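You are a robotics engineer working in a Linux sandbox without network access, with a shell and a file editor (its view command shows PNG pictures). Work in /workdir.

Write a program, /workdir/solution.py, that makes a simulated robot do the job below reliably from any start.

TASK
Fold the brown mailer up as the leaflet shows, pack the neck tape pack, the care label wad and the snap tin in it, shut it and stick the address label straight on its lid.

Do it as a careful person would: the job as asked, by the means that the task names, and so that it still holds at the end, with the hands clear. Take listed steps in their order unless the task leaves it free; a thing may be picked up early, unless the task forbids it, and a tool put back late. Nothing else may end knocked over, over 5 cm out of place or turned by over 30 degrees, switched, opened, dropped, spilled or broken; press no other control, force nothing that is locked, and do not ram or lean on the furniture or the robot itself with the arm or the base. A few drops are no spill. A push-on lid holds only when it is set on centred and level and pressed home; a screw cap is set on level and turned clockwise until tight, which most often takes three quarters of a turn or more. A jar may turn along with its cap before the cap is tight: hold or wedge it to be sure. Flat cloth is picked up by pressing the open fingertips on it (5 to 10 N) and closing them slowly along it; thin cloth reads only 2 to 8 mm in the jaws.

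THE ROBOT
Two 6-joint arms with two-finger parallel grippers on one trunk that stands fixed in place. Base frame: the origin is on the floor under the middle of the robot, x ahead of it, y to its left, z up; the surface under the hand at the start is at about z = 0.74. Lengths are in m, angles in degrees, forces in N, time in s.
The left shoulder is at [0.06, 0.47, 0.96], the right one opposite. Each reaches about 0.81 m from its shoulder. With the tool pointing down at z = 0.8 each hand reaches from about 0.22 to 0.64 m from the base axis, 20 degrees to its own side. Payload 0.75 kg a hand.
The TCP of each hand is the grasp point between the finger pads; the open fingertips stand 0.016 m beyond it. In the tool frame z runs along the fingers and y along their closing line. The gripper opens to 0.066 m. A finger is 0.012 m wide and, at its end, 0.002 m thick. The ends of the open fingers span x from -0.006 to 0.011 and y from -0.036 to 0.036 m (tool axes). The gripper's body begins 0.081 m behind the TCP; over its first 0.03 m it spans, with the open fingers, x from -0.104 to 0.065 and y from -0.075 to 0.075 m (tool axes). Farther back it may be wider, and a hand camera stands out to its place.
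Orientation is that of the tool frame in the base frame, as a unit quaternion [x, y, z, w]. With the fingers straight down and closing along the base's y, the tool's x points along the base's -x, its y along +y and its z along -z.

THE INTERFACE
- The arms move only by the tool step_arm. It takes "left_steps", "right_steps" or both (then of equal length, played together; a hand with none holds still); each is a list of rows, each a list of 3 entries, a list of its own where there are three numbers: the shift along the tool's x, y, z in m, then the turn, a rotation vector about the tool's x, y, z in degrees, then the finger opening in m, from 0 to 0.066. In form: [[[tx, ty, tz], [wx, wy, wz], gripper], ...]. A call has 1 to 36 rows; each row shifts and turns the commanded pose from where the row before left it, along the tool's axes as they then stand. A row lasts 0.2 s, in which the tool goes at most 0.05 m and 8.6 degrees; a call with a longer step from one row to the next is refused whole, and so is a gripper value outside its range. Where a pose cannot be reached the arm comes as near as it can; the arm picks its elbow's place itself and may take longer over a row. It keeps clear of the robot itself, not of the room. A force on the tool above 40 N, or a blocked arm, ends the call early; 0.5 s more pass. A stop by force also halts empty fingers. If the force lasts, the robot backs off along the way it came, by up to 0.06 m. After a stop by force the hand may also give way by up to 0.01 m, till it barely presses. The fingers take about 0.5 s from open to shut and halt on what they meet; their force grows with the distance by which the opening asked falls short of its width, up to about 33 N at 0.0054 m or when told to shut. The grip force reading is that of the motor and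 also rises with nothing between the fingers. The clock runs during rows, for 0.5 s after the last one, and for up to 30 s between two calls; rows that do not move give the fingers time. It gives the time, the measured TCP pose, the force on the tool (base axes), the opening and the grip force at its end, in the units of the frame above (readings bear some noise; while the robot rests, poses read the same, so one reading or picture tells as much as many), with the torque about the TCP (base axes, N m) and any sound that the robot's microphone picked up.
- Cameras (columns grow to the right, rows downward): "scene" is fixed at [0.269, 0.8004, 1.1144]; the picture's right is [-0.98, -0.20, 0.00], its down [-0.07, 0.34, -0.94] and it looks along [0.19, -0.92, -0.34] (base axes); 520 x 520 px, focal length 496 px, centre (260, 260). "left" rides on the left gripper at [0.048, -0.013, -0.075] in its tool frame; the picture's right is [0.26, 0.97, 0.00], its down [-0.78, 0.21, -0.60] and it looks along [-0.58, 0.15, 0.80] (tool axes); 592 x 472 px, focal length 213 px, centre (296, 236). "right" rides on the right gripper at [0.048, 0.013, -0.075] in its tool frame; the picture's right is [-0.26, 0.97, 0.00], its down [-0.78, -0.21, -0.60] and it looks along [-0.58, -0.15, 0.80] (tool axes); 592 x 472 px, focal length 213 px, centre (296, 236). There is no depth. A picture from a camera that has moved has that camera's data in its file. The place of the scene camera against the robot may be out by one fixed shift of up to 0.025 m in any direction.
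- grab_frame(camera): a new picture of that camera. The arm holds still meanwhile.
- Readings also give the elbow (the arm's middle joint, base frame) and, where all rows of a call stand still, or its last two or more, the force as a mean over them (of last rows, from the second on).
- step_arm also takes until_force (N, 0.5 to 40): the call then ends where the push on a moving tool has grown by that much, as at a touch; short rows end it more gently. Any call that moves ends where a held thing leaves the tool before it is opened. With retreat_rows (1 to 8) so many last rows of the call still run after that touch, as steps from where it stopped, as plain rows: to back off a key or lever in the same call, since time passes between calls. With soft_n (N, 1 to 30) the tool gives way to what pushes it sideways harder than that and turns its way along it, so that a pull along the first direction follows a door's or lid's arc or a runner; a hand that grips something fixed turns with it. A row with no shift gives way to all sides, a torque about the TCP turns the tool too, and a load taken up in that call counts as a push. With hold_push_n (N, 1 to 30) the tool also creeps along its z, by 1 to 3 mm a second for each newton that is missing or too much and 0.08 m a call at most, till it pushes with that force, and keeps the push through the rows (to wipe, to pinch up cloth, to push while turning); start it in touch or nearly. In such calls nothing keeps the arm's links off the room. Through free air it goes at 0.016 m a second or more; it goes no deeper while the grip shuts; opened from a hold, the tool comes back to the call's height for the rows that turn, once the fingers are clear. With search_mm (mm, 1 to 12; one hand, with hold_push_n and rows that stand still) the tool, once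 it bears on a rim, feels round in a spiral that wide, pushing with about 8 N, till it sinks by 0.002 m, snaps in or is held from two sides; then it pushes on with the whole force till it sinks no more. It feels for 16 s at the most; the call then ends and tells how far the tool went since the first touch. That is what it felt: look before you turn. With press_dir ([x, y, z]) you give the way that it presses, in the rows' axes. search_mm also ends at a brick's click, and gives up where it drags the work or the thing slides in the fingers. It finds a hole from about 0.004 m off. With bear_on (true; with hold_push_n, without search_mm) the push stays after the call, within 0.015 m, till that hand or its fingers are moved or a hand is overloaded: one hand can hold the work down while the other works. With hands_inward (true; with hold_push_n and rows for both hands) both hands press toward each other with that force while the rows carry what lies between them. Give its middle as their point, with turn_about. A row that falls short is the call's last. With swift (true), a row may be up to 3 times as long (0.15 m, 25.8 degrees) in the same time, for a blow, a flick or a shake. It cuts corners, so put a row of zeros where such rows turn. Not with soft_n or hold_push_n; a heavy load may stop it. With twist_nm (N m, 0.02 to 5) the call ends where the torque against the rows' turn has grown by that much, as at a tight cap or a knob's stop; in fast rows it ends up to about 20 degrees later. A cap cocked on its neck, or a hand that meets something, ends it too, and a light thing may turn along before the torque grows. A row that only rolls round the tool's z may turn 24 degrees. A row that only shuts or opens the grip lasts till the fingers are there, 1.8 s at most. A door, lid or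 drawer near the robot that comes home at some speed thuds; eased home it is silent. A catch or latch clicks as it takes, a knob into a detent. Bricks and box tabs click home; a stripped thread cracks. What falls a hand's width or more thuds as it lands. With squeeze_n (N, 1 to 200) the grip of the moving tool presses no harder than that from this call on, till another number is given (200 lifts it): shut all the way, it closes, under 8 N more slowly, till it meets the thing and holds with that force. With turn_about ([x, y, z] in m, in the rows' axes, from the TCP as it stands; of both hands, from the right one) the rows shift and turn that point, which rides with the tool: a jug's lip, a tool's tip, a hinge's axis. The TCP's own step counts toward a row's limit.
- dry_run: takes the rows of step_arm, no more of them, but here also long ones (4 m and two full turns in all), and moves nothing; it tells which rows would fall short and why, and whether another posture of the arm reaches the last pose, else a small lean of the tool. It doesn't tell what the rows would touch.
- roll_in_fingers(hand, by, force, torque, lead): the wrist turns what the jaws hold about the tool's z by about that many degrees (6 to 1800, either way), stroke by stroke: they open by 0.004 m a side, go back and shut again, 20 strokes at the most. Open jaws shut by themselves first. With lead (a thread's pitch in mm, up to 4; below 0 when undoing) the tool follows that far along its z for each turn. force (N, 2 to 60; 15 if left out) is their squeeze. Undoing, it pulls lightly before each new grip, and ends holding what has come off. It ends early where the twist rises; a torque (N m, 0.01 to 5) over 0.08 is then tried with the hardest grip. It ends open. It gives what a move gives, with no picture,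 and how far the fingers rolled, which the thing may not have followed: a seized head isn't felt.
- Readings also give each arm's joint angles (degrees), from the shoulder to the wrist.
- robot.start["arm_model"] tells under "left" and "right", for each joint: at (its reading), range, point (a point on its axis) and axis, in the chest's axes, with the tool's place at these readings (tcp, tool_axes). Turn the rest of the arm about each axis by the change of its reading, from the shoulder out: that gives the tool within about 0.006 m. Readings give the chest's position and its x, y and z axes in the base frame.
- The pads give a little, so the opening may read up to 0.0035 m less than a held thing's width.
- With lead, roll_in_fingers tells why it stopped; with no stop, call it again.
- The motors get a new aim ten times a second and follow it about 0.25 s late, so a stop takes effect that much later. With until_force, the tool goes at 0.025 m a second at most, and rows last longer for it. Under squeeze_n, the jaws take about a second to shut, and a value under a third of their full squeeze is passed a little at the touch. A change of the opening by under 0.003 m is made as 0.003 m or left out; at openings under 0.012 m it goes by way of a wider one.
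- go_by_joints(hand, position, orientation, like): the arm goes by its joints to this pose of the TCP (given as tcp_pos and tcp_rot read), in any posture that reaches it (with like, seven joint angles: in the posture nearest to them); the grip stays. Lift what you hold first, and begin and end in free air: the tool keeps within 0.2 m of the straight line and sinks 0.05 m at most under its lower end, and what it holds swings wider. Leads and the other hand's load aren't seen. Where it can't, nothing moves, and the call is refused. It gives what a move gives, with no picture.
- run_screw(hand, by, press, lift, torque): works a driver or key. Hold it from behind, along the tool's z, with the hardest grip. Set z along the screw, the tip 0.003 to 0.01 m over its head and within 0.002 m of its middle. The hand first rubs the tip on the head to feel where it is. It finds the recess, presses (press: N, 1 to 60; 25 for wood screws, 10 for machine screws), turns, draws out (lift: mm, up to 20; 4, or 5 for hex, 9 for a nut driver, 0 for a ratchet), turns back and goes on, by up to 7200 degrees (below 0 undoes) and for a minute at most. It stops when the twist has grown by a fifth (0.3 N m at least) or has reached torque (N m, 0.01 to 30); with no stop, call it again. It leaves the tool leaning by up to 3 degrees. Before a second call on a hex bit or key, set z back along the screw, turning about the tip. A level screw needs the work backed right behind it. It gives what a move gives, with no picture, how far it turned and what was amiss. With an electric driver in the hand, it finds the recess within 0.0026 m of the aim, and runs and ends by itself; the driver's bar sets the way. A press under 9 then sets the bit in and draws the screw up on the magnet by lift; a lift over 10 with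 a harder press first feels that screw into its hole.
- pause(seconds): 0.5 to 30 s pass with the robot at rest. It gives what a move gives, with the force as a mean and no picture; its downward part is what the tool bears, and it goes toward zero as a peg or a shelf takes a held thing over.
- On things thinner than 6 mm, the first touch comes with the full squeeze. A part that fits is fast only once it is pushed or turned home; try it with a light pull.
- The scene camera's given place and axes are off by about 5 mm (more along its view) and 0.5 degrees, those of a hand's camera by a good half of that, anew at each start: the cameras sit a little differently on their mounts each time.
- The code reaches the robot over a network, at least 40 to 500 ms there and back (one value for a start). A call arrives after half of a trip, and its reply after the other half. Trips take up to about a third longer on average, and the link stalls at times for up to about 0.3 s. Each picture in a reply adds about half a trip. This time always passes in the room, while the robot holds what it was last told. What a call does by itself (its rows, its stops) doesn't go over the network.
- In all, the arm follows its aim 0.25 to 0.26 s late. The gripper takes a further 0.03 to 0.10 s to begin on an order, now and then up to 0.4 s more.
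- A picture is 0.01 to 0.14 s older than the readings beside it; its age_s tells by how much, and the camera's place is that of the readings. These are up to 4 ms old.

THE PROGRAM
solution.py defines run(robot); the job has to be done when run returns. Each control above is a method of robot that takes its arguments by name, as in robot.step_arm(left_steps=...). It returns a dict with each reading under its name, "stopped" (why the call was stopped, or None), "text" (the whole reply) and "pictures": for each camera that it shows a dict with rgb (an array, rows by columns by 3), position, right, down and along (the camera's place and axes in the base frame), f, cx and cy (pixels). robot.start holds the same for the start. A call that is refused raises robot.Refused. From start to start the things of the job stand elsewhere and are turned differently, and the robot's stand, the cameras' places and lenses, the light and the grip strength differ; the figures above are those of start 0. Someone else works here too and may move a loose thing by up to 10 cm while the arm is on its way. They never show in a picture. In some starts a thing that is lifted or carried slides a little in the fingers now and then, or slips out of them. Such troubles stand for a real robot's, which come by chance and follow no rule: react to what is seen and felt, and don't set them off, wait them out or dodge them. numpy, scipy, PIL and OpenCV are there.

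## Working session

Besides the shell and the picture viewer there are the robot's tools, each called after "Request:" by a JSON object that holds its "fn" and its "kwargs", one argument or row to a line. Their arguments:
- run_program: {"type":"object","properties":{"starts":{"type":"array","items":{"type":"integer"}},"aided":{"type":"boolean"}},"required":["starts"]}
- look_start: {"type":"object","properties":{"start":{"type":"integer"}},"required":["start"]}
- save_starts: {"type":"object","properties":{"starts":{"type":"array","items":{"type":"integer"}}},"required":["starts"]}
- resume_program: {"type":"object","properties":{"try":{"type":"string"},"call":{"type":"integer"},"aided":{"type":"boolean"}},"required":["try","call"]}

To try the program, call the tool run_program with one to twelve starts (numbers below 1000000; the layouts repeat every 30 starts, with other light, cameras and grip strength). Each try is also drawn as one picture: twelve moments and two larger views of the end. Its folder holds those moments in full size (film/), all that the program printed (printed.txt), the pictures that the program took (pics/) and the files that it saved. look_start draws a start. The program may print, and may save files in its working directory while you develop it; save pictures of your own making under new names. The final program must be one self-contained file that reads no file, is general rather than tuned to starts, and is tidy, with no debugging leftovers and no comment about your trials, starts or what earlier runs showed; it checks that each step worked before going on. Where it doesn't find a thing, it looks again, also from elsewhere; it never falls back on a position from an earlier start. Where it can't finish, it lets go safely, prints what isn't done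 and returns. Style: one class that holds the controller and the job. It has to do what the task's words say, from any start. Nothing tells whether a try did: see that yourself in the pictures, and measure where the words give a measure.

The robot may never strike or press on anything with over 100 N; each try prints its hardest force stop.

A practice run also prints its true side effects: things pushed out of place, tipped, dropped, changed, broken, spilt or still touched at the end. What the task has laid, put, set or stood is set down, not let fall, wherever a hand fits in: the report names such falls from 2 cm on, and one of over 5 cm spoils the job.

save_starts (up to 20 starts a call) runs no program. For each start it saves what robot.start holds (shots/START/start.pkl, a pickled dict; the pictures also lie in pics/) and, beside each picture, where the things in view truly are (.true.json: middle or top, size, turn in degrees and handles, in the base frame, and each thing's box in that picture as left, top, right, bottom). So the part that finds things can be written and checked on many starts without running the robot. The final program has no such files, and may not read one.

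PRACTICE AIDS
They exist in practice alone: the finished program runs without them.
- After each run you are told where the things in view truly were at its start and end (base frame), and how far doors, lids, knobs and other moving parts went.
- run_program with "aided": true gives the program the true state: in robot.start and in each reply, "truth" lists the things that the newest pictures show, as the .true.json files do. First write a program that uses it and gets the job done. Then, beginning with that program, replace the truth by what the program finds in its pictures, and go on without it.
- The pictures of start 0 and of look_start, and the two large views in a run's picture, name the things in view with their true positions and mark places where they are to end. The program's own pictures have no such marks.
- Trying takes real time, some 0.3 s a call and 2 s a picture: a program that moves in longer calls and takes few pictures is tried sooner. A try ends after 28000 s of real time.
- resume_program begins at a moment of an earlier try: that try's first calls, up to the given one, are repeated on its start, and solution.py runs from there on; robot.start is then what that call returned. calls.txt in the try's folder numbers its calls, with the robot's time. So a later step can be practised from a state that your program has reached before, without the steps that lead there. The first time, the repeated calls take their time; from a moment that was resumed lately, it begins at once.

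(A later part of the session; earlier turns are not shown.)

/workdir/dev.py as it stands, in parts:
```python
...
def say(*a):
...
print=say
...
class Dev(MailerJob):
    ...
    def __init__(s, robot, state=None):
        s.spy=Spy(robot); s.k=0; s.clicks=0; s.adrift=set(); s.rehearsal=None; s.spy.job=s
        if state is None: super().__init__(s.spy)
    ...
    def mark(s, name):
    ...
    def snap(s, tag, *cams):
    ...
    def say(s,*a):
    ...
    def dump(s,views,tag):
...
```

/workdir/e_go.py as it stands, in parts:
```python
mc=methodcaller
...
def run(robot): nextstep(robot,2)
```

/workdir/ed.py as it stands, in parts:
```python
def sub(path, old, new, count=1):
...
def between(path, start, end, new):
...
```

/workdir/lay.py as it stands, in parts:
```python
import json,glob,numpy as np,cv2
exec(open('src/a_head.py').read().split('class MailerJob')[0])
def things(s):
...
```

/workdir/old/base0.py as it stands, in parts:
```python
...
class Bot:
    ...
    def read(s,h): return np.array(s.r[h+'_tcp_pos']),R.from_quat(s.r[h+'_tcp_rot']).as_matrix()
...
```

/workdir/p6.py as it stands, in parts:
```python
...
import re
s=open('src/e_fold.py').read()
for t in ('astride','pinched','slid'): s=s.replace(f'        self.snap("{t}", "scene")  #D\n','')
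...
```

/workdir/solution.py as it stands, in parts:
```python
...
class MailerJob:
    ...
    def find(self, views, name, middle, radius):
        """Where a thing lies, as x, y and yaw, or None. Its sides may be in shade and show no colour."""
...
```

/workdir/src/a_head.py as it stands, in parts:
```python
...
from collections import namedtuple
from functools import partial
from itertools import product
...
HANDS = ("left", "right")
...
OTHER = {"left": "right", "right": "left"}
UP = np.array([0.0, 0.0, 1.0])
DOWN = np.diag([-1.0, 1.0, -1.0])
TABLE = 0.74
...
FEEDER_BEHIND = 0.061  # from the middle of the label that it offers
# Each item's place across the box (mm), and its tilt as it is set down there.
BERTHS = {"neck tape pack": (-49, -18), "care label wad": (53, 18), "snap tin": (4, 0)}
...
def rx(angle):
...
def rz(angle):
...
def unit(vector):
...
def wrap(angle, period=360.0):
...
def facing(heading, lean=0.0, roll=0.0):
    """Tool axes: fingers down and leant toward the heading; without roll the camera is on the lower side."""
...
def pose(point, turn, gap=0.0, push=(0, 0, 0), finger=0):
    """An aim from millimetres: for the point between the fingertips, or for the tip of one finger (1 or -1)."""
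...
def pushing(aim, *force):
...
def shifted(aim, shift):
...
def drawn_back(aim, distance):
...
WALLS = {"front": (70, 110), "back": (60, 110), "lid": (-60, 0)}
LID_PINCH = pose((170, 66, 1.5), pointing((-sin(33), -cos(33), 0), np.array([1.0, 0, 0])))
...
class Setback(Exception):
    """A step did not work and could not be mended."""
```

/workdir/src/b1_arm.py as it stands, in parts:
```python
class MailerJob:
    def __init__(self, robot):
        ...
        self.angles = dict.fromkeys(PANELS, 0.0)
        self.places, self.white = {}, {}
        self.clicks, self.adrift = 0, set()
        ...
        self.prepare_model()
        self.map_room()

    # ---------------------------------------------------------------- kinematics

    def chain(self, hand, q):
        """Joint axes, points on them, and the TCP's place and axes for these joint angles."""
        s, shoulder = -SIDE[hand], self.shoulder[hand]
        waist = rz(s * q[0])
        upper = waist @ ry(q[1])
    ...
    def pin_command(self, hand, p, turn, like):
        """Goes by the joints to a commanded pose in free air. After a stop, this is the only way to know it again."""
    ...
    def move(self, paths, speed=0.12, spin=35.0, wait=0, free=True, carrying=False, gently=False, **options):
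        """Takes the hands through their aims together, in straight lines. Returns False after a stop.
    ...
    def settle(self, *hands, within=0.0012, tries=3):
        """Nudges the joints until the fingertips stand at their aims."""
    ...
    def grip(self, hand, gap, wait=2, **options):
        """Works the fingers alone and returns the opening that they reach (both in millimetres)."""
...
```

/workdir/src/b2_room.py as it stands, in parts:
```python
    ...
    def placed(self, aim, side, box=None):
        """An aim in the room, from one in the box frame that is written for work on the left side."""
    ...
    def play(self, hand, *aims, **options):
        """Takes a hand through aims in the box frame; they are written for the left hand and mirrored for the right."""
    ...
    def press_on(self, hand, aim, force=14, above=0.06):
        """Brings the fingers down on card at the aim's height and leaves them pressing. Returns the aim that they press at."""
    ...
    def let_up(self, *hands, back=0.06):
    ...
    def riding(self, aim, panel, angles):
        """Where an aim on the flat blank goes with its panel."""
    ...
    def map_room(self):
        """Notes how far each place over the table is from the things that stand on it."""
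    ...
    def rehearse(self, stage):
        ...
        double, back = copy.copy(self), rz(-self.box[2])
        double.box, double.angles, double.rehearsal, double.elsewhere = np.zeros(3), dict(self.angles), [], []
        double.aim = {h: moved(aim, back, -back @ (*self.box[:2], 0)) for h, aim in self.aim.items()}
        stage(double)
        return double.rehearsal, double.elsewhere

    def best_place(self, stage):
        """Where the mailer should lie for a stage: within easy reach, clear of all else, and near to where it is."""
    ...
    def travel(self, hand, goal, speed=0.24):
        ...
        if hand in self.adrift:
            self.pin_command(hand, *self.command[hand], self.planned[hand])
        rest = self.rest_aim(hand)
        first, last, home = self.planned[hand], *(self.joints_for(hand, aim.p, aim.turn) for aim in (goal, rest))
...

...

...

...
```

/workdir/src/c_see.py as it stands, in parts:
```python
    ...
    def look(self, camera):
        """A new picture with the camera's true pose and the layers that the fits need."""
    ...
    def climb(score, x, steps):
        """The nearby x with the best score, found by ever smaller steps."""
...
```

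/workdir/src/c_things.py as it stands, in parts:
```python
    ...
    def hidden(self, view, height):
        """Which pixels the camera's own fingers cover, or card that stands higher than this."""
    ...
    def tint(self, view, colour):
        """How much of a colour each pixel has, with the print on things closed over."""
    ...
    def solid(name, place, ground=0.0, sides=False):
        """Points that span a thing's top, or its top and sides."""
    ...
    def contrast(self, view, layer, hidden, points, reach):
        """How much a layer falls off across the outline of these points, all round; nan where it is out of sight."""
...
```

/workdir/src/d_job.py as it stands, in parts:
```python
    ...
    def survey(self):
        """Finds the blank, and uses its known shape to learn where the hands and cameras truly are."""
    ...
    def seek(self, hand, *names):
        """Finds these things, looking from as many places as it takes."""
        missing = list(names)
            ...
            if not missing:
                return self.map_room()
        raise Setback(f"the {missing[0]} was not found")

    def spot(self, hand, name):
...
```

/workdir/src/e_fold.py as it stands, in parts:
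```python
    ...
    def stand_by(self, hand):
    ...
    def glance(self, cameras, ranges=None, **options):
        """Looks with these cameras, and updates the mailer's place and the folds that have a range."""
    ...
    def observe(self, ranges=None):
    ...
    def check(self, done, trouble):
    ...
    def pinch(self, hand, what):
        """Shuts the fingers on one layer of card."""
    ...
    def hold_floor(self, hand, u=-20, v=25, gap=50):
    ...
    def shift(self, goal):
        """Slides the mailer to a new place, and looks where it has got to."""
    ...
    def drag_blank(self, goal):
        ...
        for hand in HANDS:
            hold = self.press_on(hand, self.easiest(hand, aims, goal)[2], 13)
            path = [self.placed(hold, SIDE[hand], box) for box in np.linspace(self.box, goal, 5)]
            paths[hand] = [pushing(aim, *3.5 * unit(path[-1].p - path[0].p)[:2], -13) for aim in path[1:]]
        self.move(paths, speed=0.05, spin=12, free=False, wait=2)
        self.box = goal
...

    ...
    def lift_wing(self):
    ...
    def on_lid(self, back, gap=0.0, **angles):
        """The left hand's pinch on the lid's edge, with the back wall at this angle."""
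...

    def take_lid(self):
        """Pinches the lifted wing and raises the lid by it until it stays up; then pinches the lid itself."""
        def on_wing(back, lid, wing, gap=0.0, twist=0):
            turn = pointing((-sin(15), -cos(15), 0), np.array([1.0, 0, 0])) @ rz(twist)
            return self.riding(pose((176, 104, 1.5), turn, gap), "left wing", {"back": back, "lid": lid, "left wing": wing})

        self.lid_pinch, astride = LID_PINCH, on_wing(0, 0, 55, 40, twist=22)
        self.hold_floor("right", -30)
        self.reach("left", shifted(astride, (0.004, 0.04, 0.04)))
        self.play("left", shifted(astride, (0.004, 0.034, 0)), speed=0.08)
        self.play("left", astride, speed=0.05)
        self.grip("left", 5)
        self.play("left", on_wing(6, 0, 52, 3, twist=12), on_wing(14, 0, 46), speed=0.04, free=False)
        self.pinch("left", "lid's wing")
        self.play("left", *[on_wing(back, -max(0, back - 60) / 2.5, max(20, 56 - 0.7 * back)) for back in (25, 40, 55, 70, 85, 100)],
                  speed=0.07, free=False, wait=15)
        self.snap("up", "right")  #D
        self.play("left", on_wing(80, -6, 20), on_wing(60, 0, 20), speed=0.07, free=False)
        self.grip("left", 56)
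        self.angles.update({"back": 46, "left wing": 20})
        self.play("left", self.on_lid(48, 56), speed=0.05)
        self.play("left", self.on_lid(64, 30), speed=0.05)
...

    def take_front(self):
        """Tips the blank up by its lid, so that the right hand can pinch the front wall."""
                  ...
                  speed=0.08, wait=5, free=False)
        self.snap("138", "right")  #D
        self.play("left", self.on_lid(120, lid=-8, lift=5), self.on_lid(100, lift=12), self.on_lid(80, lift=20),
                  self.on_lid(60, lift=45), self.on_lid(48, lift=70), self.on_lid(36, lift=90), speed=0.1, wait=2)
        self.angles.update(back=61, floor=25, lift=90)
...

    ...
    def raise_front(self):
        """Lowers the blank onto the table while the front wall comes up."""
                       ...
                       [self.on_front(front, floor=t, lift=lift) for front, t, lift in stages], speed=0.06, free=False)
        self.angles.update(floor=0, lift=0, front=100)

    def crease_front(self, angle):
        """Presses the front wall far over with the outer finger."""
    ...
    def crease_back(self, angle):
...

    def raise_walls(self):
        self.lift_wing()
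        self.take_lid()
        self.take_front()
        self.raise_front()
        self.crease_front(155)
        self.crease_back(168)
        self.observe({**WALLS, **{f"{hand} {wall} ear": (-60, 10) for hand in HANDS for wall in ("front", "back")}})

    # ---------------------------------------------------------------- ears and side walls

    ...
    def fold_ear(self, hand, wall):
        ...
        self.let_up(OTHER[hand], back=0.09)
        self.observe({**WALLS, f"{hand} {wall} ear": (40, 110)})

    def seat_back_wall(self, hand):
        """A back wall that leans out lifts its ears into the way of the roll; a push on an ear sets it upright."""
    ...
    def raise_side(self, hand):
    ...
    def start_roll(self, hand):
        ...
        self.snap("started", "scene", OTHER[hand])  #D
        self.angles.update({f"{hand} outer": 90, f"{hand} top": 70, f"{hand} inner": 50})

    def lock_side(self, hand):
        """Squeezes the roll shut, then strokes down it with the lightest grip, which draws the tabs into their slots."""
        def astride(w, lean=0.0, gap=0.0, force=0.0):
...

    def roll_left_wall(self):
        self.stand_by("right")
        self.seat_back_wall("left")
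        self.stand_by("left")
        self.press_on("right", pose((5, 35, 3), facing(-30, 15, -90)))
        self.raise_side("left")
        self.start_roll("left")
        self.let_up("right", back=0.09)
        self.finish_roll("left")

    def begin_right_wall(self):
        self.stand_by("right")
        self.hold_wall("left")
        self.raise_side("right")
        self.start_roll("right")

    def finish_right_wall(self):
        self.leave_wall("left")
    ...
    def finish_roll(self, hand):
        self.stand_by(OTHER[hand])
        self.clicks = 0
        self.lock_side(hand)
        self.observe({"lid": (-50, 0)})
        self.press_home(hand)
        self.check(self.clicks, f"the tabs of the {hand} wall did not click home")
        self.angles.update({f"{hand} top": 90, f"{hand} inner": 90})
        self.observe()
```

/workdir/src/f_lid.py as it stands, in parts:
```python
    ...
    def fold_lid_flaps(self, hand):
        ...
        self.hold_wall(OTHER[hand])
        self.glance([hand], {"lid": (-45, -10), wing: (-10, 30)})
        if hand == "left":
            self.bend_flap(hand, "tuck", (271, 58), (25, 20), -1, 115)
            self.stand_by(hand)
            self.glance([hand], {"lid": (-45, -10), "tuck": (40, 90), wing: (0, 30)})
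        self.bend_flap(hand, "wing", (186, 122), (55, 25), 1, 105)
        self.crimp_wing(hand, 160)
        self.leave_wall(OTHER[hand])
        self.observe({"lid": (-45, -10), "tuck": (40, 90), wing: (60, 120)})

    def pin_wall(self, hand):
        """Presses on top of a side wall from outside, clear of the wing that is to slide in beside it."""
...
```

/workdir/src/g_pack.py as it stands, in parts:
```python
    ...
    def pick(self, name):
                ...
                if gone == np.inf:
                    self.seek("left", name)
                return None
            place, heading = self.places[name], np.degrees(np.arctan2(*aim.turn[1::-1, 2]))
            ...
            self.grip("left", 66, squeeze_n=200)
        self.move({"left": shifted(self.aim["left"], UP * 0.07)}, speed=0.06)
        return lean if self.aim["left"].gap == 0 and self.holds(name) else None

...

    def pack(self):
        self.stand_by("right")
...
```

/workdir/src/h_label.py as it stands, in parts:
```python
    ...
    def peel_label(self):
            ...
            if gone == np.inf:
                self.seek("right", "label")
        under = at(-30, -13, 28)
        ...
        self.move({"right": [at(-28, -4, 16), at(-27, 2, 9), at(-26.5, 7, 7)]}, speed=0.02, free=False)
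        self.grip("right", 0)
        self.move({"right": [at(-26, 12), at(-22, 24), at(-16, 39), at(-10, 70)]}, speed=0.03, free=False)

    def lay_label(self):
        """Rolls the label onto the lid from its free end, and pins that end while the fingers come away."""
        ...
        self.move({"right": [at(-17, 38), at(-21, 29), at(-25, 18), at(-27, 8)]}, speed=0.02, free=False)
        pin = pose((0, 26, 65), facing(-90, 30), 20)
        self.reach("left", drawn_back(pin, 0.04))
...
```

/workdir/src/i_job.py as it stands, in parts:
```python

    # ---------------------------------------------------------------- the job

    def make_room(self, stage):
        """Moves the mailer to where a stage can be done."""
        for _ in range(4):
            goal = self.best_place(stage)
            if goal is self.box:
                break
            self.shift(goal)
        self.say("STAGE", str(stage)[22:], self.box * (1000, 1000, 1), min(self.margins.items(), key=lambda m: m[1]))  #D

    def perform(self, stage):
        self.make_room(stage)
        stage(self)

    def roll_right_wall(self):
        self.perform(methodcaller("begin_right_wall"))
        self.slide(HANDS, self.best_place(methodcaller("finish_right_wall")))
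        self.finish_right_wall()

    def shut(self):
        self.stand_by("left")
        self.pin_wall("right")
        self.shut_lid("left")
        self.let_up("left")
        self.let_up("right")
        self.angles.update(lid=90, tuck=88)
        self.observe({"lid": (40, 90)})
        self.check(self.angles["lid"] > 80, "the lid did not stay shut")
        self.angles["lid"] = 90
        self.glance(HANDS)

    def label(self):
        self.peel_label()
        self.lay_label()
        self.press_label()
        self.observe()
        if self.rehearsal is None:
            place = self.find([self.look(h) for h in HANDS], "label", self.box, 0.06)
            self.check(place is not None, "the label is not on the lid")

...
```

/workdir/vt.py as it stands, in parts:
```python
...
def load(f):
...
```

```bash
cd /workdir && cat vt.py && python3 - <<'P'
from ed import *
between('src/h_label.py','    def lay_label(self):','        pin = pose(','''    def hanging_label(self, view):
        """How the label hangs from the right hand: its shift from the usual place and its turn, or None if it is not there."""
        tip, layers = self.tip("right")[0], (self.tint(view, "white"), self.hidden(view, 1.0))
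        corners = (self.solid("label", np.array([0, 0, 90])) - UP * TABLE) @ rx(-LABEL_DROOP).T + LABEL_HANGS

        def contrasts(x, reach):
            return self.contrast(view, *layers, tip + corners @ rz(self.box[2] + x[2]).T + (*x[:2], 0), reach)

        fits = []
        for x in product((-0.008, 0, 0.008), (0,), (-10, 0, 10)):
            for reach in (5.0, 2.5, 1.5):
                x = self.climb(lambda x: np.nansum(np.tanh(2 * contrasts(x, reach))), x, np.array([0.001, 0.001, 1.5]) * reach)
            fits.append(((contrasts(x, 2.0) > 0.1).mean(), x))
        share, x = max(fits, key=lambda fit: fit[0])
        self.say("hanging", share, x * (1000, 1000, 1))  #D
        return np.array(x) if share > 0.55 else None

    def lay_label(self):
        """Rolls the label onto the lid from its free end, and pins that end while the fingers come away."""
        def at(along, height, gap=0.0):
            return self.placed(self.label_grip(along, 65 + height, gap), 1)

        self.move({"right": at(-17, 70)}, speed=0.1)
        self.rehearsal is None and self.dump([self.look("left")], "hang")  #D
        self.move({"right": at(-17, 50)}, speed=0.05)
        self.settle("right")
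        self.rehearsal is None and self.dump([self.look("left")], "hang")  #D
        self.move({"right": [at(-17, 38), at(-21, 29), at(-25, 18), at(-27, 8)]}, speed=0.02, free=False)
''')
sub('src/a_head.py','''# Each item's place''','''LABEL_HANGS, LABEL_DROOP = np.array([0.011, 0.023, -0.018]), 35  # the held label's middle from the fingertips, and its slope
# Each item's place''')
P
cat > vt3.py <<'P'
from vt import *
for f in sorted(glob.glob('runs/*/hang*.pkl')):
    V,d=load(f); J.box,J.angles,J.mount,J.white=d[1],d[2],d[4],d[5]; J.tip=lambda h:d[6][h][:2]; J.say=lambda *a:print('  ',*a,end=' ')
    t=d[3]['address label']; b=d[3]['brown mailer']; tip=d[6]['right'][0]; R=rz(J.box[2])
    x=J.hanging_label(V[0])
    print(f[5:],'true from tip',np.round(1000*(np.array(t['centre'])-tip)@R),'yaw',round(wrap(t['yaw']+90-J.box[2],180),1),'box err',np.round(1000*(J.box[:2]-b['centre'][:2])@R[:2,:2]), 'x',None if x is None else np.round(1000*x[:2]@R[:2,:2],1))
P
python3 vt3.py
```

```text
import pickle,cv2,numpy as np,glob,sys
ns={}; exec(''.join(open(f).read() for f in sorted(glob.glob('src/*.py'))),ns); globals().update(ns)
np.set_printoptions(linewidth=200,suppress=True,precision=2)
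J=MailerJob.__new__(MailerJob); J.prepare_model(); MailerJob.found=lambda *a:None
def load(f):
    d=pickle.load(open(f,'rb')); return [J.with_layers(v) for v in d[0]],d
def tsolid(t,size):
    c=np.array(t['centre']); R=rz(t['yaw'])
    return np.array([c+R@(np.array(size)*(a,b,h)/2000) for a in(-1,1) for b in(-1,1) for h in(-1,1)])
def tmask(v,pts,er=0):
    m=np.zeros(v['dark'].shape,np.uint8); cv2.fillConvexPoly(m,cv2.convexHull(np.round(J.project(v,pts)[0]).astype(np.int32)),1)
    return cv2.erode(m,np.ones((2*er+1,2*er+1),np.uint8))>0
   hanging 0.95 [ 4.25 -0.5   1.38] 099_start11/hang661.pkl true from tip [ 14.  23. -19.] yaw 0.4 box err [-0. -0.] x [ 4.2 -0.8]
   hanging 0.95 [ 4.75 -1.87  2.56] 099_start11/hang664.pkl true from tip [ 13.  22. -18.] yaw 1.4 box err [-0. -0.] x [ 4.6 -2.2]
   hanging 0.95 [ 3.88 -6.12  1.81] 099_start3/hang719.pkl true from tip [ 13.  20. -17.] yaw -0.7 box err [-2.  1.] x [ 3.3 -6.5]
   hanging 0.95 [ 2.63 -4.63  0.31] 099_start3/hang723.pkl true from tip [ 13.  20. -18.] yaw -0.7 box err [-2.  1.] x [ 2.2 -4.9]
   hanging 0.925 [ 3.25 -0.12  2.19] 099_start4/hang690.pkl true from tip [ 10.  28. -18.] yaw 1.4 box err [ 1. -3.] x [ 3.2 -0.4]
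   hanging 0.9375 [ 3.5  -0.5   2.56] 099_start4/hang695.pkl true from tip [  9.  28. -18.] yaw 1.4 box err [ 1. -3.] x [ 3.4 -0.8]
```

```bash
cd /workdir && cp -r src src_bak_105 && python3 - <<'P'
from ed import *
# ---- head
sub('src/a_head.py','from functools import partial','from contextlib import suppress\nfrom functools import partial')
sub('src/b1_arm.py','self.places, self.white = {}, {}','self.places, self.white, self.way_back = {}, {}, {}')
sub('src/b2_room.py','''            self.pin_command(hand, *self.command[hand], self.planned[hand])
''','''            with suppress(self.robot.Refused):
                self.pin_command(hand, *self.command[hand], self.planned[hand])
''')
sub('src/b2_room.py','''double.angles, double.rehearsal, double.elsewhere = np.zeros(3), dict(self.angles), [], []
''','''double.angles, double.rehearsal, double.elsewhere = np.zeros(3), dict(self.angles), [], []
        double.way_back = {}
''')
sub('dev.py','s.adrift=set();','s.adrift=set(); s.way_back={};')
# ---- seek
sub('src/d_job.py','''        """Finds these things, looking from as many places as it takes."""''','''        """Finds these things, looking from as many places as it takes. Returns those that it does not find."""''')
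sub('src/d_job.py','''                return self.map_room()
        raise Setback(f"the {missing[0]} was not found")
''','''                break
        self.map_room()
        return missing

    def locate(self, hand, *names):
        missing = self.seek(hand, *names)
        self.check(not missing, f"not found: {', '.join(missing)}")
''')
# ---- drag
sub('src/e_fold.py','goal)[2], 13)','goal)[2], 10)')
sub('src/e_fold.py','''[:2], -13) for aim in path[1:]]
        self.move(paths, speed=0.05, spin=12, free=False, wait=2)''','''[:2], -10) for aim in path[1:]]
        self.move(paths, speed=0.05, spin=12, free=False, wait=2, gently=True)''')
sub('src/e_fold.py','*3.5 * unit(path','*2.7 * unit(path')
# ---- walls
sub('src/e_fold.py','''    def take_lid(self):
        """Pinches the lifted wing and raises the lid by it until it stays up; then pinches the lid itself."""''','''    def raise_lid(self):
        """Pinches the lifted wing and raises the lid by it until it stays up."""''')
sub('src/e_fold.py','''        self.lid_pinch, astride = LID_PINCH, on_wing(0, 0, 55, 40, twist=22)
        self.hold_floor("right", -30)
''','''        astride = on_wing(0, 0, 55, 40, twist=22)
''')
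between('src/e_fold.py','''        self.play("left", self.on_lid(48, 56), speed=0.05)''','    def take_front(self):','''
    def take_lid(self):
        """Pinches the edge of the lid, which has to be raised first if it lies flat."""
        self.lid_pinch, flat = LID_PINCH, self.angles["back"] < 25
        if flat:
            self.lift_wing()
        self.hold_floor("right", -30 if self.angles["front"] < 45 else 0)
        if flat:
            self.raise_lid()
        else:
            self.reach("left", drawn_back(self.on_lid(self.angles["back"], 56, lid=self.angles["lid"]), 0.05))
        back = max(self.angles["back"], 64)
        self.play("left", self.on_lid(self.angles["back"] + 2, 56, lid=self.angles["lid"]), speed=0.05)
        self.play("left", self.on_lid(back, 30, lid=self.angles["lid"]), speed=0.05)
        self.pinch("left", "lid")
        self.angles.update({"back": back, "left wing": 4})
        self.glance(["right"], {"back": (back - 6, back + 6)})
        self.let_up("right")

''')
sub('src/e_fold.py','''        self.angles.update({"back": 46, "left wing": 20})''','''        self.angles.update({"back": 46, "lid": 0, "left wing": 20})''')
sub('src/e_fold.py','''        self.snap("138", "right")  #D
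''','''        self.snap("138", "right")  #D
        self.way_back["left"] = [self.placed(self.on_lid(64), 1)]
''')
sub('src/e_fold.py','''        self.angles.update(floor=0, lift=0, front=100)
''','''        self.angles.update(floor=0, lift=0, front=100)
        del self.way_back["left"]
''')
between('src/e_fold.py','    def raise_walls(self):','        self.crease_back(168)','''    def raise_walls(self):
        self.take_lid()
        if self.angles["front"] < 80:
            self.take_front()
            self.raise_front()
            self.crease_front(155)
        self.stand_by("right")
''')
sub('src/e_fold.py','''for wall in ("front", "back")}})
''','''for wall in ("front", "back")}})
        self.check(min(self.angles["front"], self.angles["back"]) > 74, "the front and back walls did not stay up")
''')
sub('src/e_fold.py','''        self.observe({**WALLS, f"{hand} {wall} ear": (40, 110)})
''','''        self.observe({**WALLS, f"{hand} {wall} ear": (40, 110)})
        self.check(self.angles[f"{hand} {wall} ear"] > 62, f"the {hand} {wall} ear did not stay folded")
''')
# ---- side walls
sub('src/e_fold.py','''    def lock_side(self, hand):''','''    def restart_roll(self, hand):
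        """Pushes a wall that has sprung open upright again with the outer finger, the inner one passing over its curl."""
        def push(outer, lean, gap):
            spot = self.riding(pose((-4, 133, -0.5), DOWN), "left outer", {"left outer": outer}).p
            return pose(1000 * spot, facing(-90, lean, -90), gap, finger=1)

        ajar = self.angles[f"{hand} outer"]
        self.reach(hand, drawn_back(push(ajar - 15, 52, 66), 0.05))
        self.play(hand, push(ajar - 15, 52, 66), speed=0.06)
        self.play(hand, push(65, 44, 66), push(88, 33, 60), self.rolling(126, 22), speed=0.03, free=False)

    def begin_roll(self, hand):
        """Brings the fingers astride the half-rolled wall, from however far that has got."""
        outer, curl = self.angles[f"{hand} outer"], self.angles[f"{hand} top"] + self.angles[f"{hand} inner"]
        if outer > 78 and curl > 150:
            self.reach(hand, drawn_back(self.rolling(135, 15, 48), 0.08))
        elif outer > 25 and curl > 80:
            self.restart_roll(hand)
        else:
            if outer < 32:
                self.raise_side(hand)
            self.start_roll(hand)
        self.angles.update({f"{hand} outer": 90, f"{hand} top": 70, f"{hand} inner": 50})

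    def lock_side(self, hand):''')
sub('src/e_fold.py','''  #D
        self.angles.update({f"{hand} outer": 90, f"{hand} top": 70, f"{hand} inner": 50})

    def restart_roll''','''  #D

    def restart_roll''')
between('src/e_fold.py','    def roll_left_wall(self):','    def finish_right_wall(self):','''    def roll_left_wall(self):
        self.stand_by("right")
        if self.angles["left outer"] < 25:
            self.seat_back_wall("left")
        self.stand_by("left")
        self.press_on("right", pose((5, 35, 3), facing(-30, 15, -90)))
        self.begin_roll("left")
        self.let_up("right", back=0.09)
        self.finish_roll("left")

    def begin_right_wall(self):
        self.stand_by("right")
        self.hold_wall("left")
        self.begin_roll("right")

''')
sub('src/e_fold.py','''        self.stand_by(OTHER[hand])
        self.clicks = 0
        self.lock_side(hand)
        self.observe({"lid": (-50, 0)})
        self.press_home(hand)
        self.check(self.clicks, f"the tabs of the {hand} wall did not click home")
''','''        self.stand_by(OTHER[hand])
        self.lock_side(hand)
        self.observe({"lid": (-50, 0)})
        self.press_home(hand)
        self.check(self.clicks, f"the tabs of the {hand} wall did not click home")
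        self.clicks = 0
''')
# ---- lid flaps
sub('src/f_lid.py','''        if hand == "left":
            self.bend_flap''','''        if hand == "left" and self.angles["tuck"] < 45:
            self.bend_flap''')
sub('src/f_lid.py','''{"lid": (-45, -10), wing: (-10, 30)})''','''{"lid": (-45, -10), wing: (self.angles[wing] - 20, self.angles[wing] + 20)})''')
sub('src/f_lid.py','''        self.bend_flap(hand, "wing", (186, 122), (55, 25), 1, 105)
''','''        if self.angles[wing] < 45:
            self.bend_flap(hand, "wing", (186, 122), (55, 25), 1, 105)
''')
sub('src/f_lid.py','''"tuck": (40, 90), wing: (60, 120)})
''','''"tuck": (40, 90), wing: (60, 120)})
        self.check(self.angles[wing] > 85, f"the {wing} did not stay folded")
''')
# ---- pack
sub('src/g_pack.py','''                    self.seek("left", name)
                return None''','''                    self.locate("left", name)
                return None''')
sub('src/g_pack.py','''        self.move({"left": shifted(self.aim["left"], UP * 0.07)}, speed=0.06)
''','''        self.way_back["left"] = [shifted(self.aim["left"], UP * 0.09), self.aim["left"]]
        self.move({"left": shifted(self.aim["left"], UP * 0.07)}, speed=0.06)
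''')
between('src/g_pack.py','    def pack(self):',None,'''    def pack_item(self, name):
        for _ in range(7):
            lean = self.pick(name)
            stowed = lean is not None and self.stow(name, lean)
            self.way_back.clear()
            if lean is None:
                continue
            if self.packed(name):
                return
            if self.seek("left", name):
                return self.check(stowed, f"the {name} was dropped and not found again")
        raise Setback(f"the {name} could not be put in the box")

    def pack(self):
        self.stand_by("right")
        for name in [name for name in BERTHS if name in self.places]:
            self.pack_item(name)
            self.places = {other: place for other, place in self.places.items() if other != name}
        self.observe()
''')
# ---- label
sub('src/h_label.py','self.seek("right", "label")','self.locate("right", "label")')
sub('src/h_label.py','''        self.grip("right", 0)
''','''        self.grip("right", 0)
        self.way_back["right"] = [at(-10, 70), at(-26.5, 7)]
''')
between('src/h_label.py','    def hanging_label(self, view):','        pin = pose(','''    def hanging_label(self):
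        """How the label hangs from the right hand: its shift from the usual place and its turn, or None if it is not there."""
        if self.rehearsal is not None:
            return np.zeros(3)
        view, middle = self.look("left"), self.tip("right")[0] + rz(self.box[2]) @ LABEL_HANGS
        self.dump([view], "hang")  #D
        layers = self.tint(view, "white"), self.hidden(view, 1.0)
        corners = (self.solid("label", np.array([0, 0, 90])) - UP * TABLE) @ rx(-LABEL_DROOP).T

        def contrasts(x, reach):
            return self.contrast(view, *layers, middle + corners @ rz(self.box[2] + x[2]).T + (*x[:2], 0), reach)

        fits = []
        for x in map(np.array, product((-0.008, 0, 0.008), (0,), (-10, 0, 10))):
            for reach in (5.0, 2.5, 1.5):
                x = self.climb(lambda x: np.nansum(np.tanh(2 * contrasts(x, reach))), x, np.array([0.001, 0.001, 1.5]) * reach)
            fits.append(((contrasts(x, 2.0) > 0.1).mean(), x))
        share, x = max(fits, key=lambda fit: fit[0])
        self.say("hanging", share, x * (1000, 1000, 1))  #D
        return x if share > 0.55 else None

    def fetch_label(self):
        """Brings the label over the lid. Returns the place that the mailer would need for it to land square in the middle."""
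        for _ in range(3):
            self.peel_label()
            for height in (70, 56):
                self.move({"right": self.placed(self.label_grip(-17, 65 + height), 1)}, speed=0.1)
                self.settle("right")
                offset = self.hanging_label()
                if offset is not None:
                    return self.box - offset
            self.way_back.clear()
            self.locate("right", "label")
        raise Setback("the label did not come off its backing")

    def lay_label(self, box):
        """Rolls the label onto the lid from its free end, and pins that end while the fingers come away."""
        def at(along, height, gap=0.0):
            return self.placed(self.label_grip(along, 65 + height, gap), 1, box)

        self.move({"right": at(-17, 50)}, speed=0.05)
        self.settle("right")
        self.way_back.clear()
        self.move({"right": [at(-17, 38), at(-21, 29), at(-25, 18), at(-27, 8)]}, speed=0.02, free=False)
''')
open('src/i_job.py','w').write('''
    # ---------------------------------------------------------------- the job

    def let_go(self):
        """Sets down what is carried, opens the fingers and draws the hands clear."""
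        for hand in HANDS[::-1]:
            with suppress(Setback, self.robot.Refused):
                if hand in self.way_back:
                    self.move({hand: self.way_back.pop(hand)}, speed=0.06, free=False)
                self.move({hand: pushing(self.aim[hand], 0, 0, 0)}, free=False)
                self.grip(hand, min(66, 1000 * self.reading[f"{hand}_finger_gap"] + 20), squeeze_n=200)
                if self.aim[hand].p[2] < TABLE + 0.16:
                    self.move({hand: drawn_back(self.aim[hand], 0.08)}, speed=0.08)
        self.angles.update(floor=0, lift=0)

    def make_room(self, stage):
        """Moves the mailer to where a stage can be done."""
        for _ in range(4):
            goal = self.best_place(stage)
            if goal is self.box:
                break
            self.shift(goal)
        self.say("STAGE", str(stage)[22:], self.box * (1000, 1000, 1), min(self.margins.items(), key=lambda m: m[1]))  #D

    def perform(self, *call):
        self.make_room(methodcaller(*call))
        methodcaller(*call)(self)

    def persist(self, step, ranges):
        """Does a step. After a setback it lets go, looks how far these folds have got, and goes on from there."""
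        for _ in range(3):
            try:
                return step()
            except Setback as setback:
                self.say("SETBACK", setback)  #D
                self.let_go()
                self.observe(ranges)
        step()

    def find_everything(self):
        self.survey()
        self.locate("left", "board", *BERTHS)
        self.locate("right", "label")
        self.observe()

    def roll_right_wall(self):
        self.perform("begin_right_wall")
        self.slide(HANDS, self.best_place(methodcaller("finish_right_wall")))
        self.finish_right_wall()

    def shut(self):
        self.stand_by("left")
        self.pin_wall("right")
        self.shut_lid("left")
        self.let_up("left")
        self.let_up("right")
        flaps = ("tuck", "left wing", "right wing")
        self.angles.update(dict.fromkeys(("lid", *flaps), 90))
        self.observe({"lid": (20, 90), **dict.fromkeys(flaps, (10, 90))})
        self.check(self.angles["lid"] > 80, "the lid did not stay shut")
        self.check(all(self.angles[flap] > 50 for flap in flaps), "a flap of the lid sticks out")
        self.angles.update(dict.fromkeys(("lid", *flaps), 90))
        self.glance(HANDS)

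    def label(self):
        self.lay_label(self.fetch_label())
        self.press_label()
        self.observe()
        if self.rehearsal is None:
            place = self.find([self.look(h) for h in HANDS], "label", self.box, 0.06)
            self.check(place is not None, "the label is not on the lid")
            self.check(abs(wrap(place[2] - self.box[2] - 90, 180)) < 10, "the label is not straight")

    def shut_and_label(self):
        self.shut()
        self.label()

    def shut_with_room_to_label(self):
        self.make_room(methodcaller("shut_and_label"))
        self.shut()

    def steps(self):
        """The job in order: what each step is, and what does it."""
        def persistently(step, ranges):
            return partial(self.persist, step, ranges)

        def stage(*call):
            return partial(self.perform, *call)

        def side(hand):
            return {f"{hand} outer": (0, 90), f"{hand} top": (0, 90), f"{hand} inner": (0, 110)}

        yield "finding the things", self.find_everything
        yield "the front and back walls", persistently(
            stage("raise_walls"), {"back": (0, 110), "lid": (-60, 10), "front": (0, 110), "left wing": (0, 45)})
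        for hand, wall in product(HANDS, ("back", "front")):
            yield f"the {hand} {wall} ear", persistently(stage("fold_ear", hand, wall), {**WALLS, f"{hand} {wall} ear": (-60, 110)})
        yield "the left wall", persistently(stage("roll_left_wall"), side("left"))
        yield "the right wall", persistently(self.roll_right_wall, side("right"))
        for hand in HANDS:
            yield f"the lid's {hand} flaps", persistently(
                stage("fold_lid_flaps", hand), {"lid": (-50, 0), "tuck": (0, 90), f"{hand} wing": (0, 120)})
        yield "packing", persistently(stage("pack"), {})
        yield "shutting the lid", persistently(self.shut_with_room_to_label, {"lid": (-40, 90), "tuck": (0, 100)})
        yield "the label", self.label

    def work(self):
        steps = list(self.steps())
        for index, (_, step) in enumerate(steps):
            try:
                step()
            except (Setback, self.robot.Refused) as trouble:
                self.let_go()
                print(f"Stopped, as {trouble}. Not done: {', '.join(name for name, _ in steps[index:])}.")
                return
        print("The mailer is folded, packed, shut and labelled.")
''')
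open('seq.py','w').write('''NAMES=['cal','walls','lbe','lears','rbe','ears','left','right','lwing','wings','packed','shut','done']
def go(robot,state=None,last=None):
    j=Dev(robot,state); j.way_back=dict(j.way_back)
    at=NAMES.index(_os.path.basename(state)[:-4])+1 if state else 0
    for n,(_,f) in list(zip(NAMES,j.steps()))[at:]:
        f()
        if n=='done': j.snap('end','scene','left','right')
        j.mark(n)
        if n==last: break
    return j
def which(robot):
    import glob
    t=robot.start['time_s']
    if t==0: return None
    for f in sorted(glob.glob('/workdir/runs/*/out.txt'))[::-1]:
        for m in re.finditer(r'MARK (\\w+) call \\d+ t ([\\d.]+)',open(f).read()):
            if -0.1<t-float(m[2])<3:
                p=_os.path.dirname(f)+f'/{m[1]}.pkl'
                if np.allclose(_pk.load(open(p,'rb'))['d']['reading']['left_tcp_pos'],robot.start['left_tcp_pos'],atol=0.002): return p
    raise RuntimeError('no mark')
def nextstep(robot,n=99):
    p=which(robot)
    return go(robot,p,NAMES[min(len(NAMES)-1,(NAMES.index(_os.path.basename(p)[:-4]) if p else -1)+n)])
''')
P
cat > go.sh <<'P'
#!/bin/bash
# go.sh [n [extra.py]] : builds solution.py that goes on for n steps from wherever it is resumed
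cd /workdir; (cat seq.py $2; echo "def run(robot): nextstep(robot,${1:-99})") > e_go.py; ./mk.sh e_go.py
P
./go.sh; cat mock.py | head -40; cat plan.py | head -40; python3 -m pyflakes solution.py 2>&1 | head
```

```text
"""runs an experiment's motions without the robot: python3 mock.py eN.py"""
import sys,numpy as np
from off import load
g,_=load()
from scipy.spatial.transform import Rotation
from scipy.spatial import cKDTree
Dev=g['Dev']; Job=g['MailerJob']
SRC=g['SRC'].split('\n')
def where(st):
    st=[f for f in st if f.filename==sys.argv[1] or f.filename=='sol' and f.name not in('play','play_both','reach','travel','move','rows_to')]
    return '>'.join(f.name if f.filename=='sol' else str(f.lineno) for f in st)+(' `'+SRC[st[-1].lineno-1].strip()[:60]+'`' if st[-1].filename=='sol' else '')
class Mock(Dev):
    def __init__(s,robot,state=None):
        class R: start={}; Refused=Exception
        super().__init__(R(),state or '/workdir/runs/010_start5/cal.pkl'); s.robot=s; s.log=[]
    def step_arm(s,**k): return dict(s.reading,stopped=None,left_finger_gap=0.003,right_finger_gap=0.003)
    def pause(s,**k): return s.reading
    def joints(s,h): return s.planned[h]
    def rows_to(s,hand,aims,gently=False):
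        try: out=Job.rows_to(s,hand,aims)
        except g['Setback']:
            for a in aims:
                if s.joints_for(hand,a.p,a.turn) is None: print('  UNREACHABLE',hand,s.to_box(a.p)*1000,s.solve(hand,a.p-0.016*a.turn[:,2],a.turn)); break
            raise
        s.log+=[(hand,a) for a in aims]; return out
    def move(s,paths,**k):
        s.log=[]; Job.move(s,paths,**k)
        if s.rehearsal is not None: return True
        import traceback; ln=where(traceback.extract_stack())
        for h in paths:
            A=[a for hh,a in s.log if hh==h]; H=np.vstack([s.hull(a) for a in A[::2]])
            q=np.array([s.joints_for(h,a.p,a.turn) for a in A[::2]]); R=g['RANGES']
            m=np.c_[np.minimum(q-R[:,0],R[:,1]-q),q[:,2]-25,q[:,4]-8].min(0)
            pl=np.maximum(H[:,0]-0.184,H[:,2]-0.86).min()*1000; ob=s.clearance(H).min()*1000; low=(H[:,2].min()-0.74)*1000
            ot=cKDTree(s.hull(s.aim[g['OTHER'][h]])).query(H)[0].min()*1000
            C=s.card_points(s.angles,s.box); Bd=np.vstack([a.p+g['GRIPPER_BODY']@a.turn.T for a in A[::2]]); dd,ii=cKDTree(C).query(Bd); nm=list(g['PANELS'])[s.face[1][ii[dd.argmin()]]]
            w=[f'{n}={v:.0f}' for n,v,lim in ((f'ease(j{m.argmin()})',m.min(),8),('plinth',pl,8),('obst',ob,15),('low',low,8),('other',ot,25),(nm,dd.min()*1000,15)) if v<lim]
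            if w: print('  line',ln,h,*w)
        return True
    def check(s,*a): pass
from off import load
import numpy as np,sys,time,truth
g,j=load('/workdir/runs/010_start5/cal.pkl'); globals().update({k:v for k,v in g.items() if not k.startswith('_') and k not in('print','say')})
L,R=HANDS; mc=methodcaller
ST=dict(walls=mc('raise_walls'),lb=mc('fold_ear',L,'back'),lf=mc('fold_ear',L,'front'),rb=mc('fold_ear',R,'back'),rf=mc('fold_ear',R,'front'),c=mc('roll_left_wall'),d1=mc('begin_right_wall'),d2=mc('finish_right_wall'),eL=mc('fold_lid_flaps',L),eR=mc('fold_lid_flaps',R))
exec(open('plan_extra.py').read())
for s in map(int,sys.argv[1:]):
    T=truth.load(s); j.truth_obstacles(T); m=T['brown mailer']; j.box=np.array([*m['centre'][:2],m['yaw']+90]); j.angles=dict.fromkeys(PANELS,0.0); o=f'{s:2d} '
    for n,st in ST.items():
        t=time.time(); b=j.best_place(st); mv=b is not j.box and np.any(b!=j.box); j.box=b; k=min(j.margins,key=j.margins.get)
        o+=f"{n}"+(f"({b[0]*100:.0f},{b[1]*100:.0f},{b[2]:.0f})" if mv else '')+(f"[{k.replace('left ','L').replace('right ','R')}{j.margins[k]}]" if j.margins[k]<8 else '')+' '
        j.rehearsal=[]; j.elsewhere=[]; st(j); j.rehearsal=None
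    print(o,flush=True)
python3.13: No module named pyflakes
```

```bash
cd /workdir && cat off.py plan_extra.py && cat > reh.py <<'P'
from off import load
import numpy as np,sys,glob
g,j=load(glob.glob('/workdir/runs/099_start3/cal.pkl')[0]); mc=g['methodcaller']; j.way_back={}; j.adrift=set()
for st in [('raise_walls',),('fold_ear','left','back'),('fold_ear','left','front'),('fold_ear','right','back'),('fold_ear','right','front'),('roll_left_wall',),('begin_right_wall',),('finish_right_wall',),('fold_lid_flaps','left'),('fold_lid_flaps','right'),('pack',),('shut_and_label',)]:
    b=j.best_place(mc(*st)); j.box=b; print(st,np.round(b*(100,100,1)),min(j.margins.items(),key=lambda m:m[1]))
    j.rehearsal=[]; j.elsewhere=[]; mc(*st)(j); j.rehearsal=None
for A in ((50,53,63),(90,70,108),(48,5,15)):
    j.angles.update({'left outer':A[0],'left top':A[1],'left inner':A[2],'lid':-30,'right outer':0,'right top':0,'right inner':0}); b=j.best_place(mc('roll_left_wall')); print(A,np.round(b*(100,100,1)),j.margins)
P
python3 reh.py
```

```text
import glob,pickle,numpy as np,os
os.makedirs('/tmp/off',exist_ok=True)
def load(state='/workdir/runs/010_start5/cal.pkl'):
    g={}
    src=''.join(open(f).read() for f in sorted(glob.glob('/workdir/src/*.py'))+['/workdir/dev.py']); g['SRC']=src
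    src=src.replace("open('moves.pkl'","open('/tmp/off/moves.pkl'").replace("open('trace.txt'","open('/tmp/off/trace.txt'").replace("open('out.txt','w')","__import__('sys').stdout")
    exec(compile(src,'sol','exec'),g)
    class R: start={}; Refused=Exception
    return g,g['Dev'](R(),state)


def check(g,j,tag,aims,angles={}):
    from scipy.spatial.distance import cdist
    C=j.card_points(angles,j.box); names=list(g['PANELS']); P={}; o=tag+': '
    for h,a in aims.items():
        pts=j.hull(a); P[h]=pts; d=cdist(pts,C).min(0)
        near=sorted(((d[j.face[1]==i].min(),n) for i,n in enumerate(names)))[:3]
        q=j.joints_for(h,a.p,a.turn)
        o+=f"{h[0]} q={None if q is None else np.round(q).astype(int)} ease={j.comfort(h,a):.0f} low={1000*(pts[:,2].min()-0.74):.0f} "+' '.join(f'{k}:{v*1000:.0f}' for v,k in near if v<0.02)+' | '
    if len(P)==2: o+=f"hands {1000*cdist(*P.values()).min():.0f}"
    print(o)
def show(b,n=5):
    print(len(b))
    for x in b[:n]: print('   ',round(x[1]*1000),round(x[2]),np.array(x[3])*1000,x[4:7])
ST.update(pack=mc('pack'),end=mc('shut_and_label'))
('raise_walls',) [31.  8.  0.] ('right room', 9)
('fold_ear', 'left', 'back') [38. 12.  0.] ('left ease', 5)
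('fold_ear', 'left', 'front') [38. 12.  0.] ('card', 16)
('fold_ear', 'right', 'back') [29.  8.  0.] ('right room', 7)
('fold_ear', 'right', 'front') [32. 10.  5.] ('left ease', 10)
('roll_left_wall',) [32. 10.  5.] ('left ease', 3)
('begin_right_wall',) [28.  8.  0.] ('right ease', 9)
('finish_right_wall',) [36.  4.  0.] ('right ease', 21)
('fold_lid_flaps', 'left') [36.  4.  0.] ('right ease', 21)
('fold_lid_flaps', 'right') [36.  4.  0.] ('right room', 9)
('pack',) [36.  4.  0.] ('left ease', 18)
('shut_and_label',) [36.  8.  5.] ('right ease', 18)
(50, 53, 63) [ 36.   6. -30.] {'card': 28, 'way': 12, 'left room': 44, 'left ease': 23, 'right room': 56, 'right ease': 12}
(90, 70, 108) [ 36.   6. -30.] {'card': 28, 'way': 12, 'left room': 100, 'left ease': 24, 'right room': 56, 'right ease': 12}
(48, 5, 15) [ 36.   6. -30.] {'card': 28, 'way': 12, 'left room': 26, 'left ease': 22, 'right room': 56, 'right ease': 12}
```

```bash
cd /workdir && ls && wc -l src/*.py && cat go.sh && ./go.sh && wc -l solution.py
```

```text
brief.sh
calt.py
dbg
dense.py
design.py
dev.py
e29.py
e32.py
e33.py
e34.py
e35.py
e36.py
e37.py
e38.py
e39.py
e40.py
e41.py
e42.py
e43.py
e44.py
e45.py
e46.py
e47.py
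e48.py
e49.py
e50.py
e60.py
e61.py
e62.py
e63.py
e_go.py
ed.py
go.sh
last.sh
lay.py
mk.sh
mock.py
mont.py
moves.pkl
off.py
old
p1.py
p2.py
p3.py
p4.py
p5.py
p6.py
p7.py
p8.py
p9.py
pic.sh
pics
plan.py
plan_extra.py
reh.py
runs
seq.py
sh.py
shots
sk.py
solution.py
src
src_bak_105
srch.py
start0
sum.sh
t1.py
t2.py
t3.py
t4.py
t5.py
truth.py
views.pkl
vt.py
vt1.py
vt2.py
vt3.py
walls.py
wrap.py
   201 src/a_head.py
   254 src/b1_arm.py
   157 src/b2_room.py
   330 src/c_see.py
   117 src/c_things.py
    66 src/d_job.py
   463 src/e_fold.py
   103 src/f_lid.py
    98 src/g_pack.py
    97 src/h_label.py
   116 src/i_job.py
  2002 total
#!/bin/bash
# go.sh [n [extra.py]] : builds solution.py that goes on for n steps from wherever it is resumed
cd /workdir; (cat seq.py $2; echo "def run(robot): nextstep(robot,${1:-99})") > e_go.py; ./mk.sh e_go.py
2120 solution.py
```

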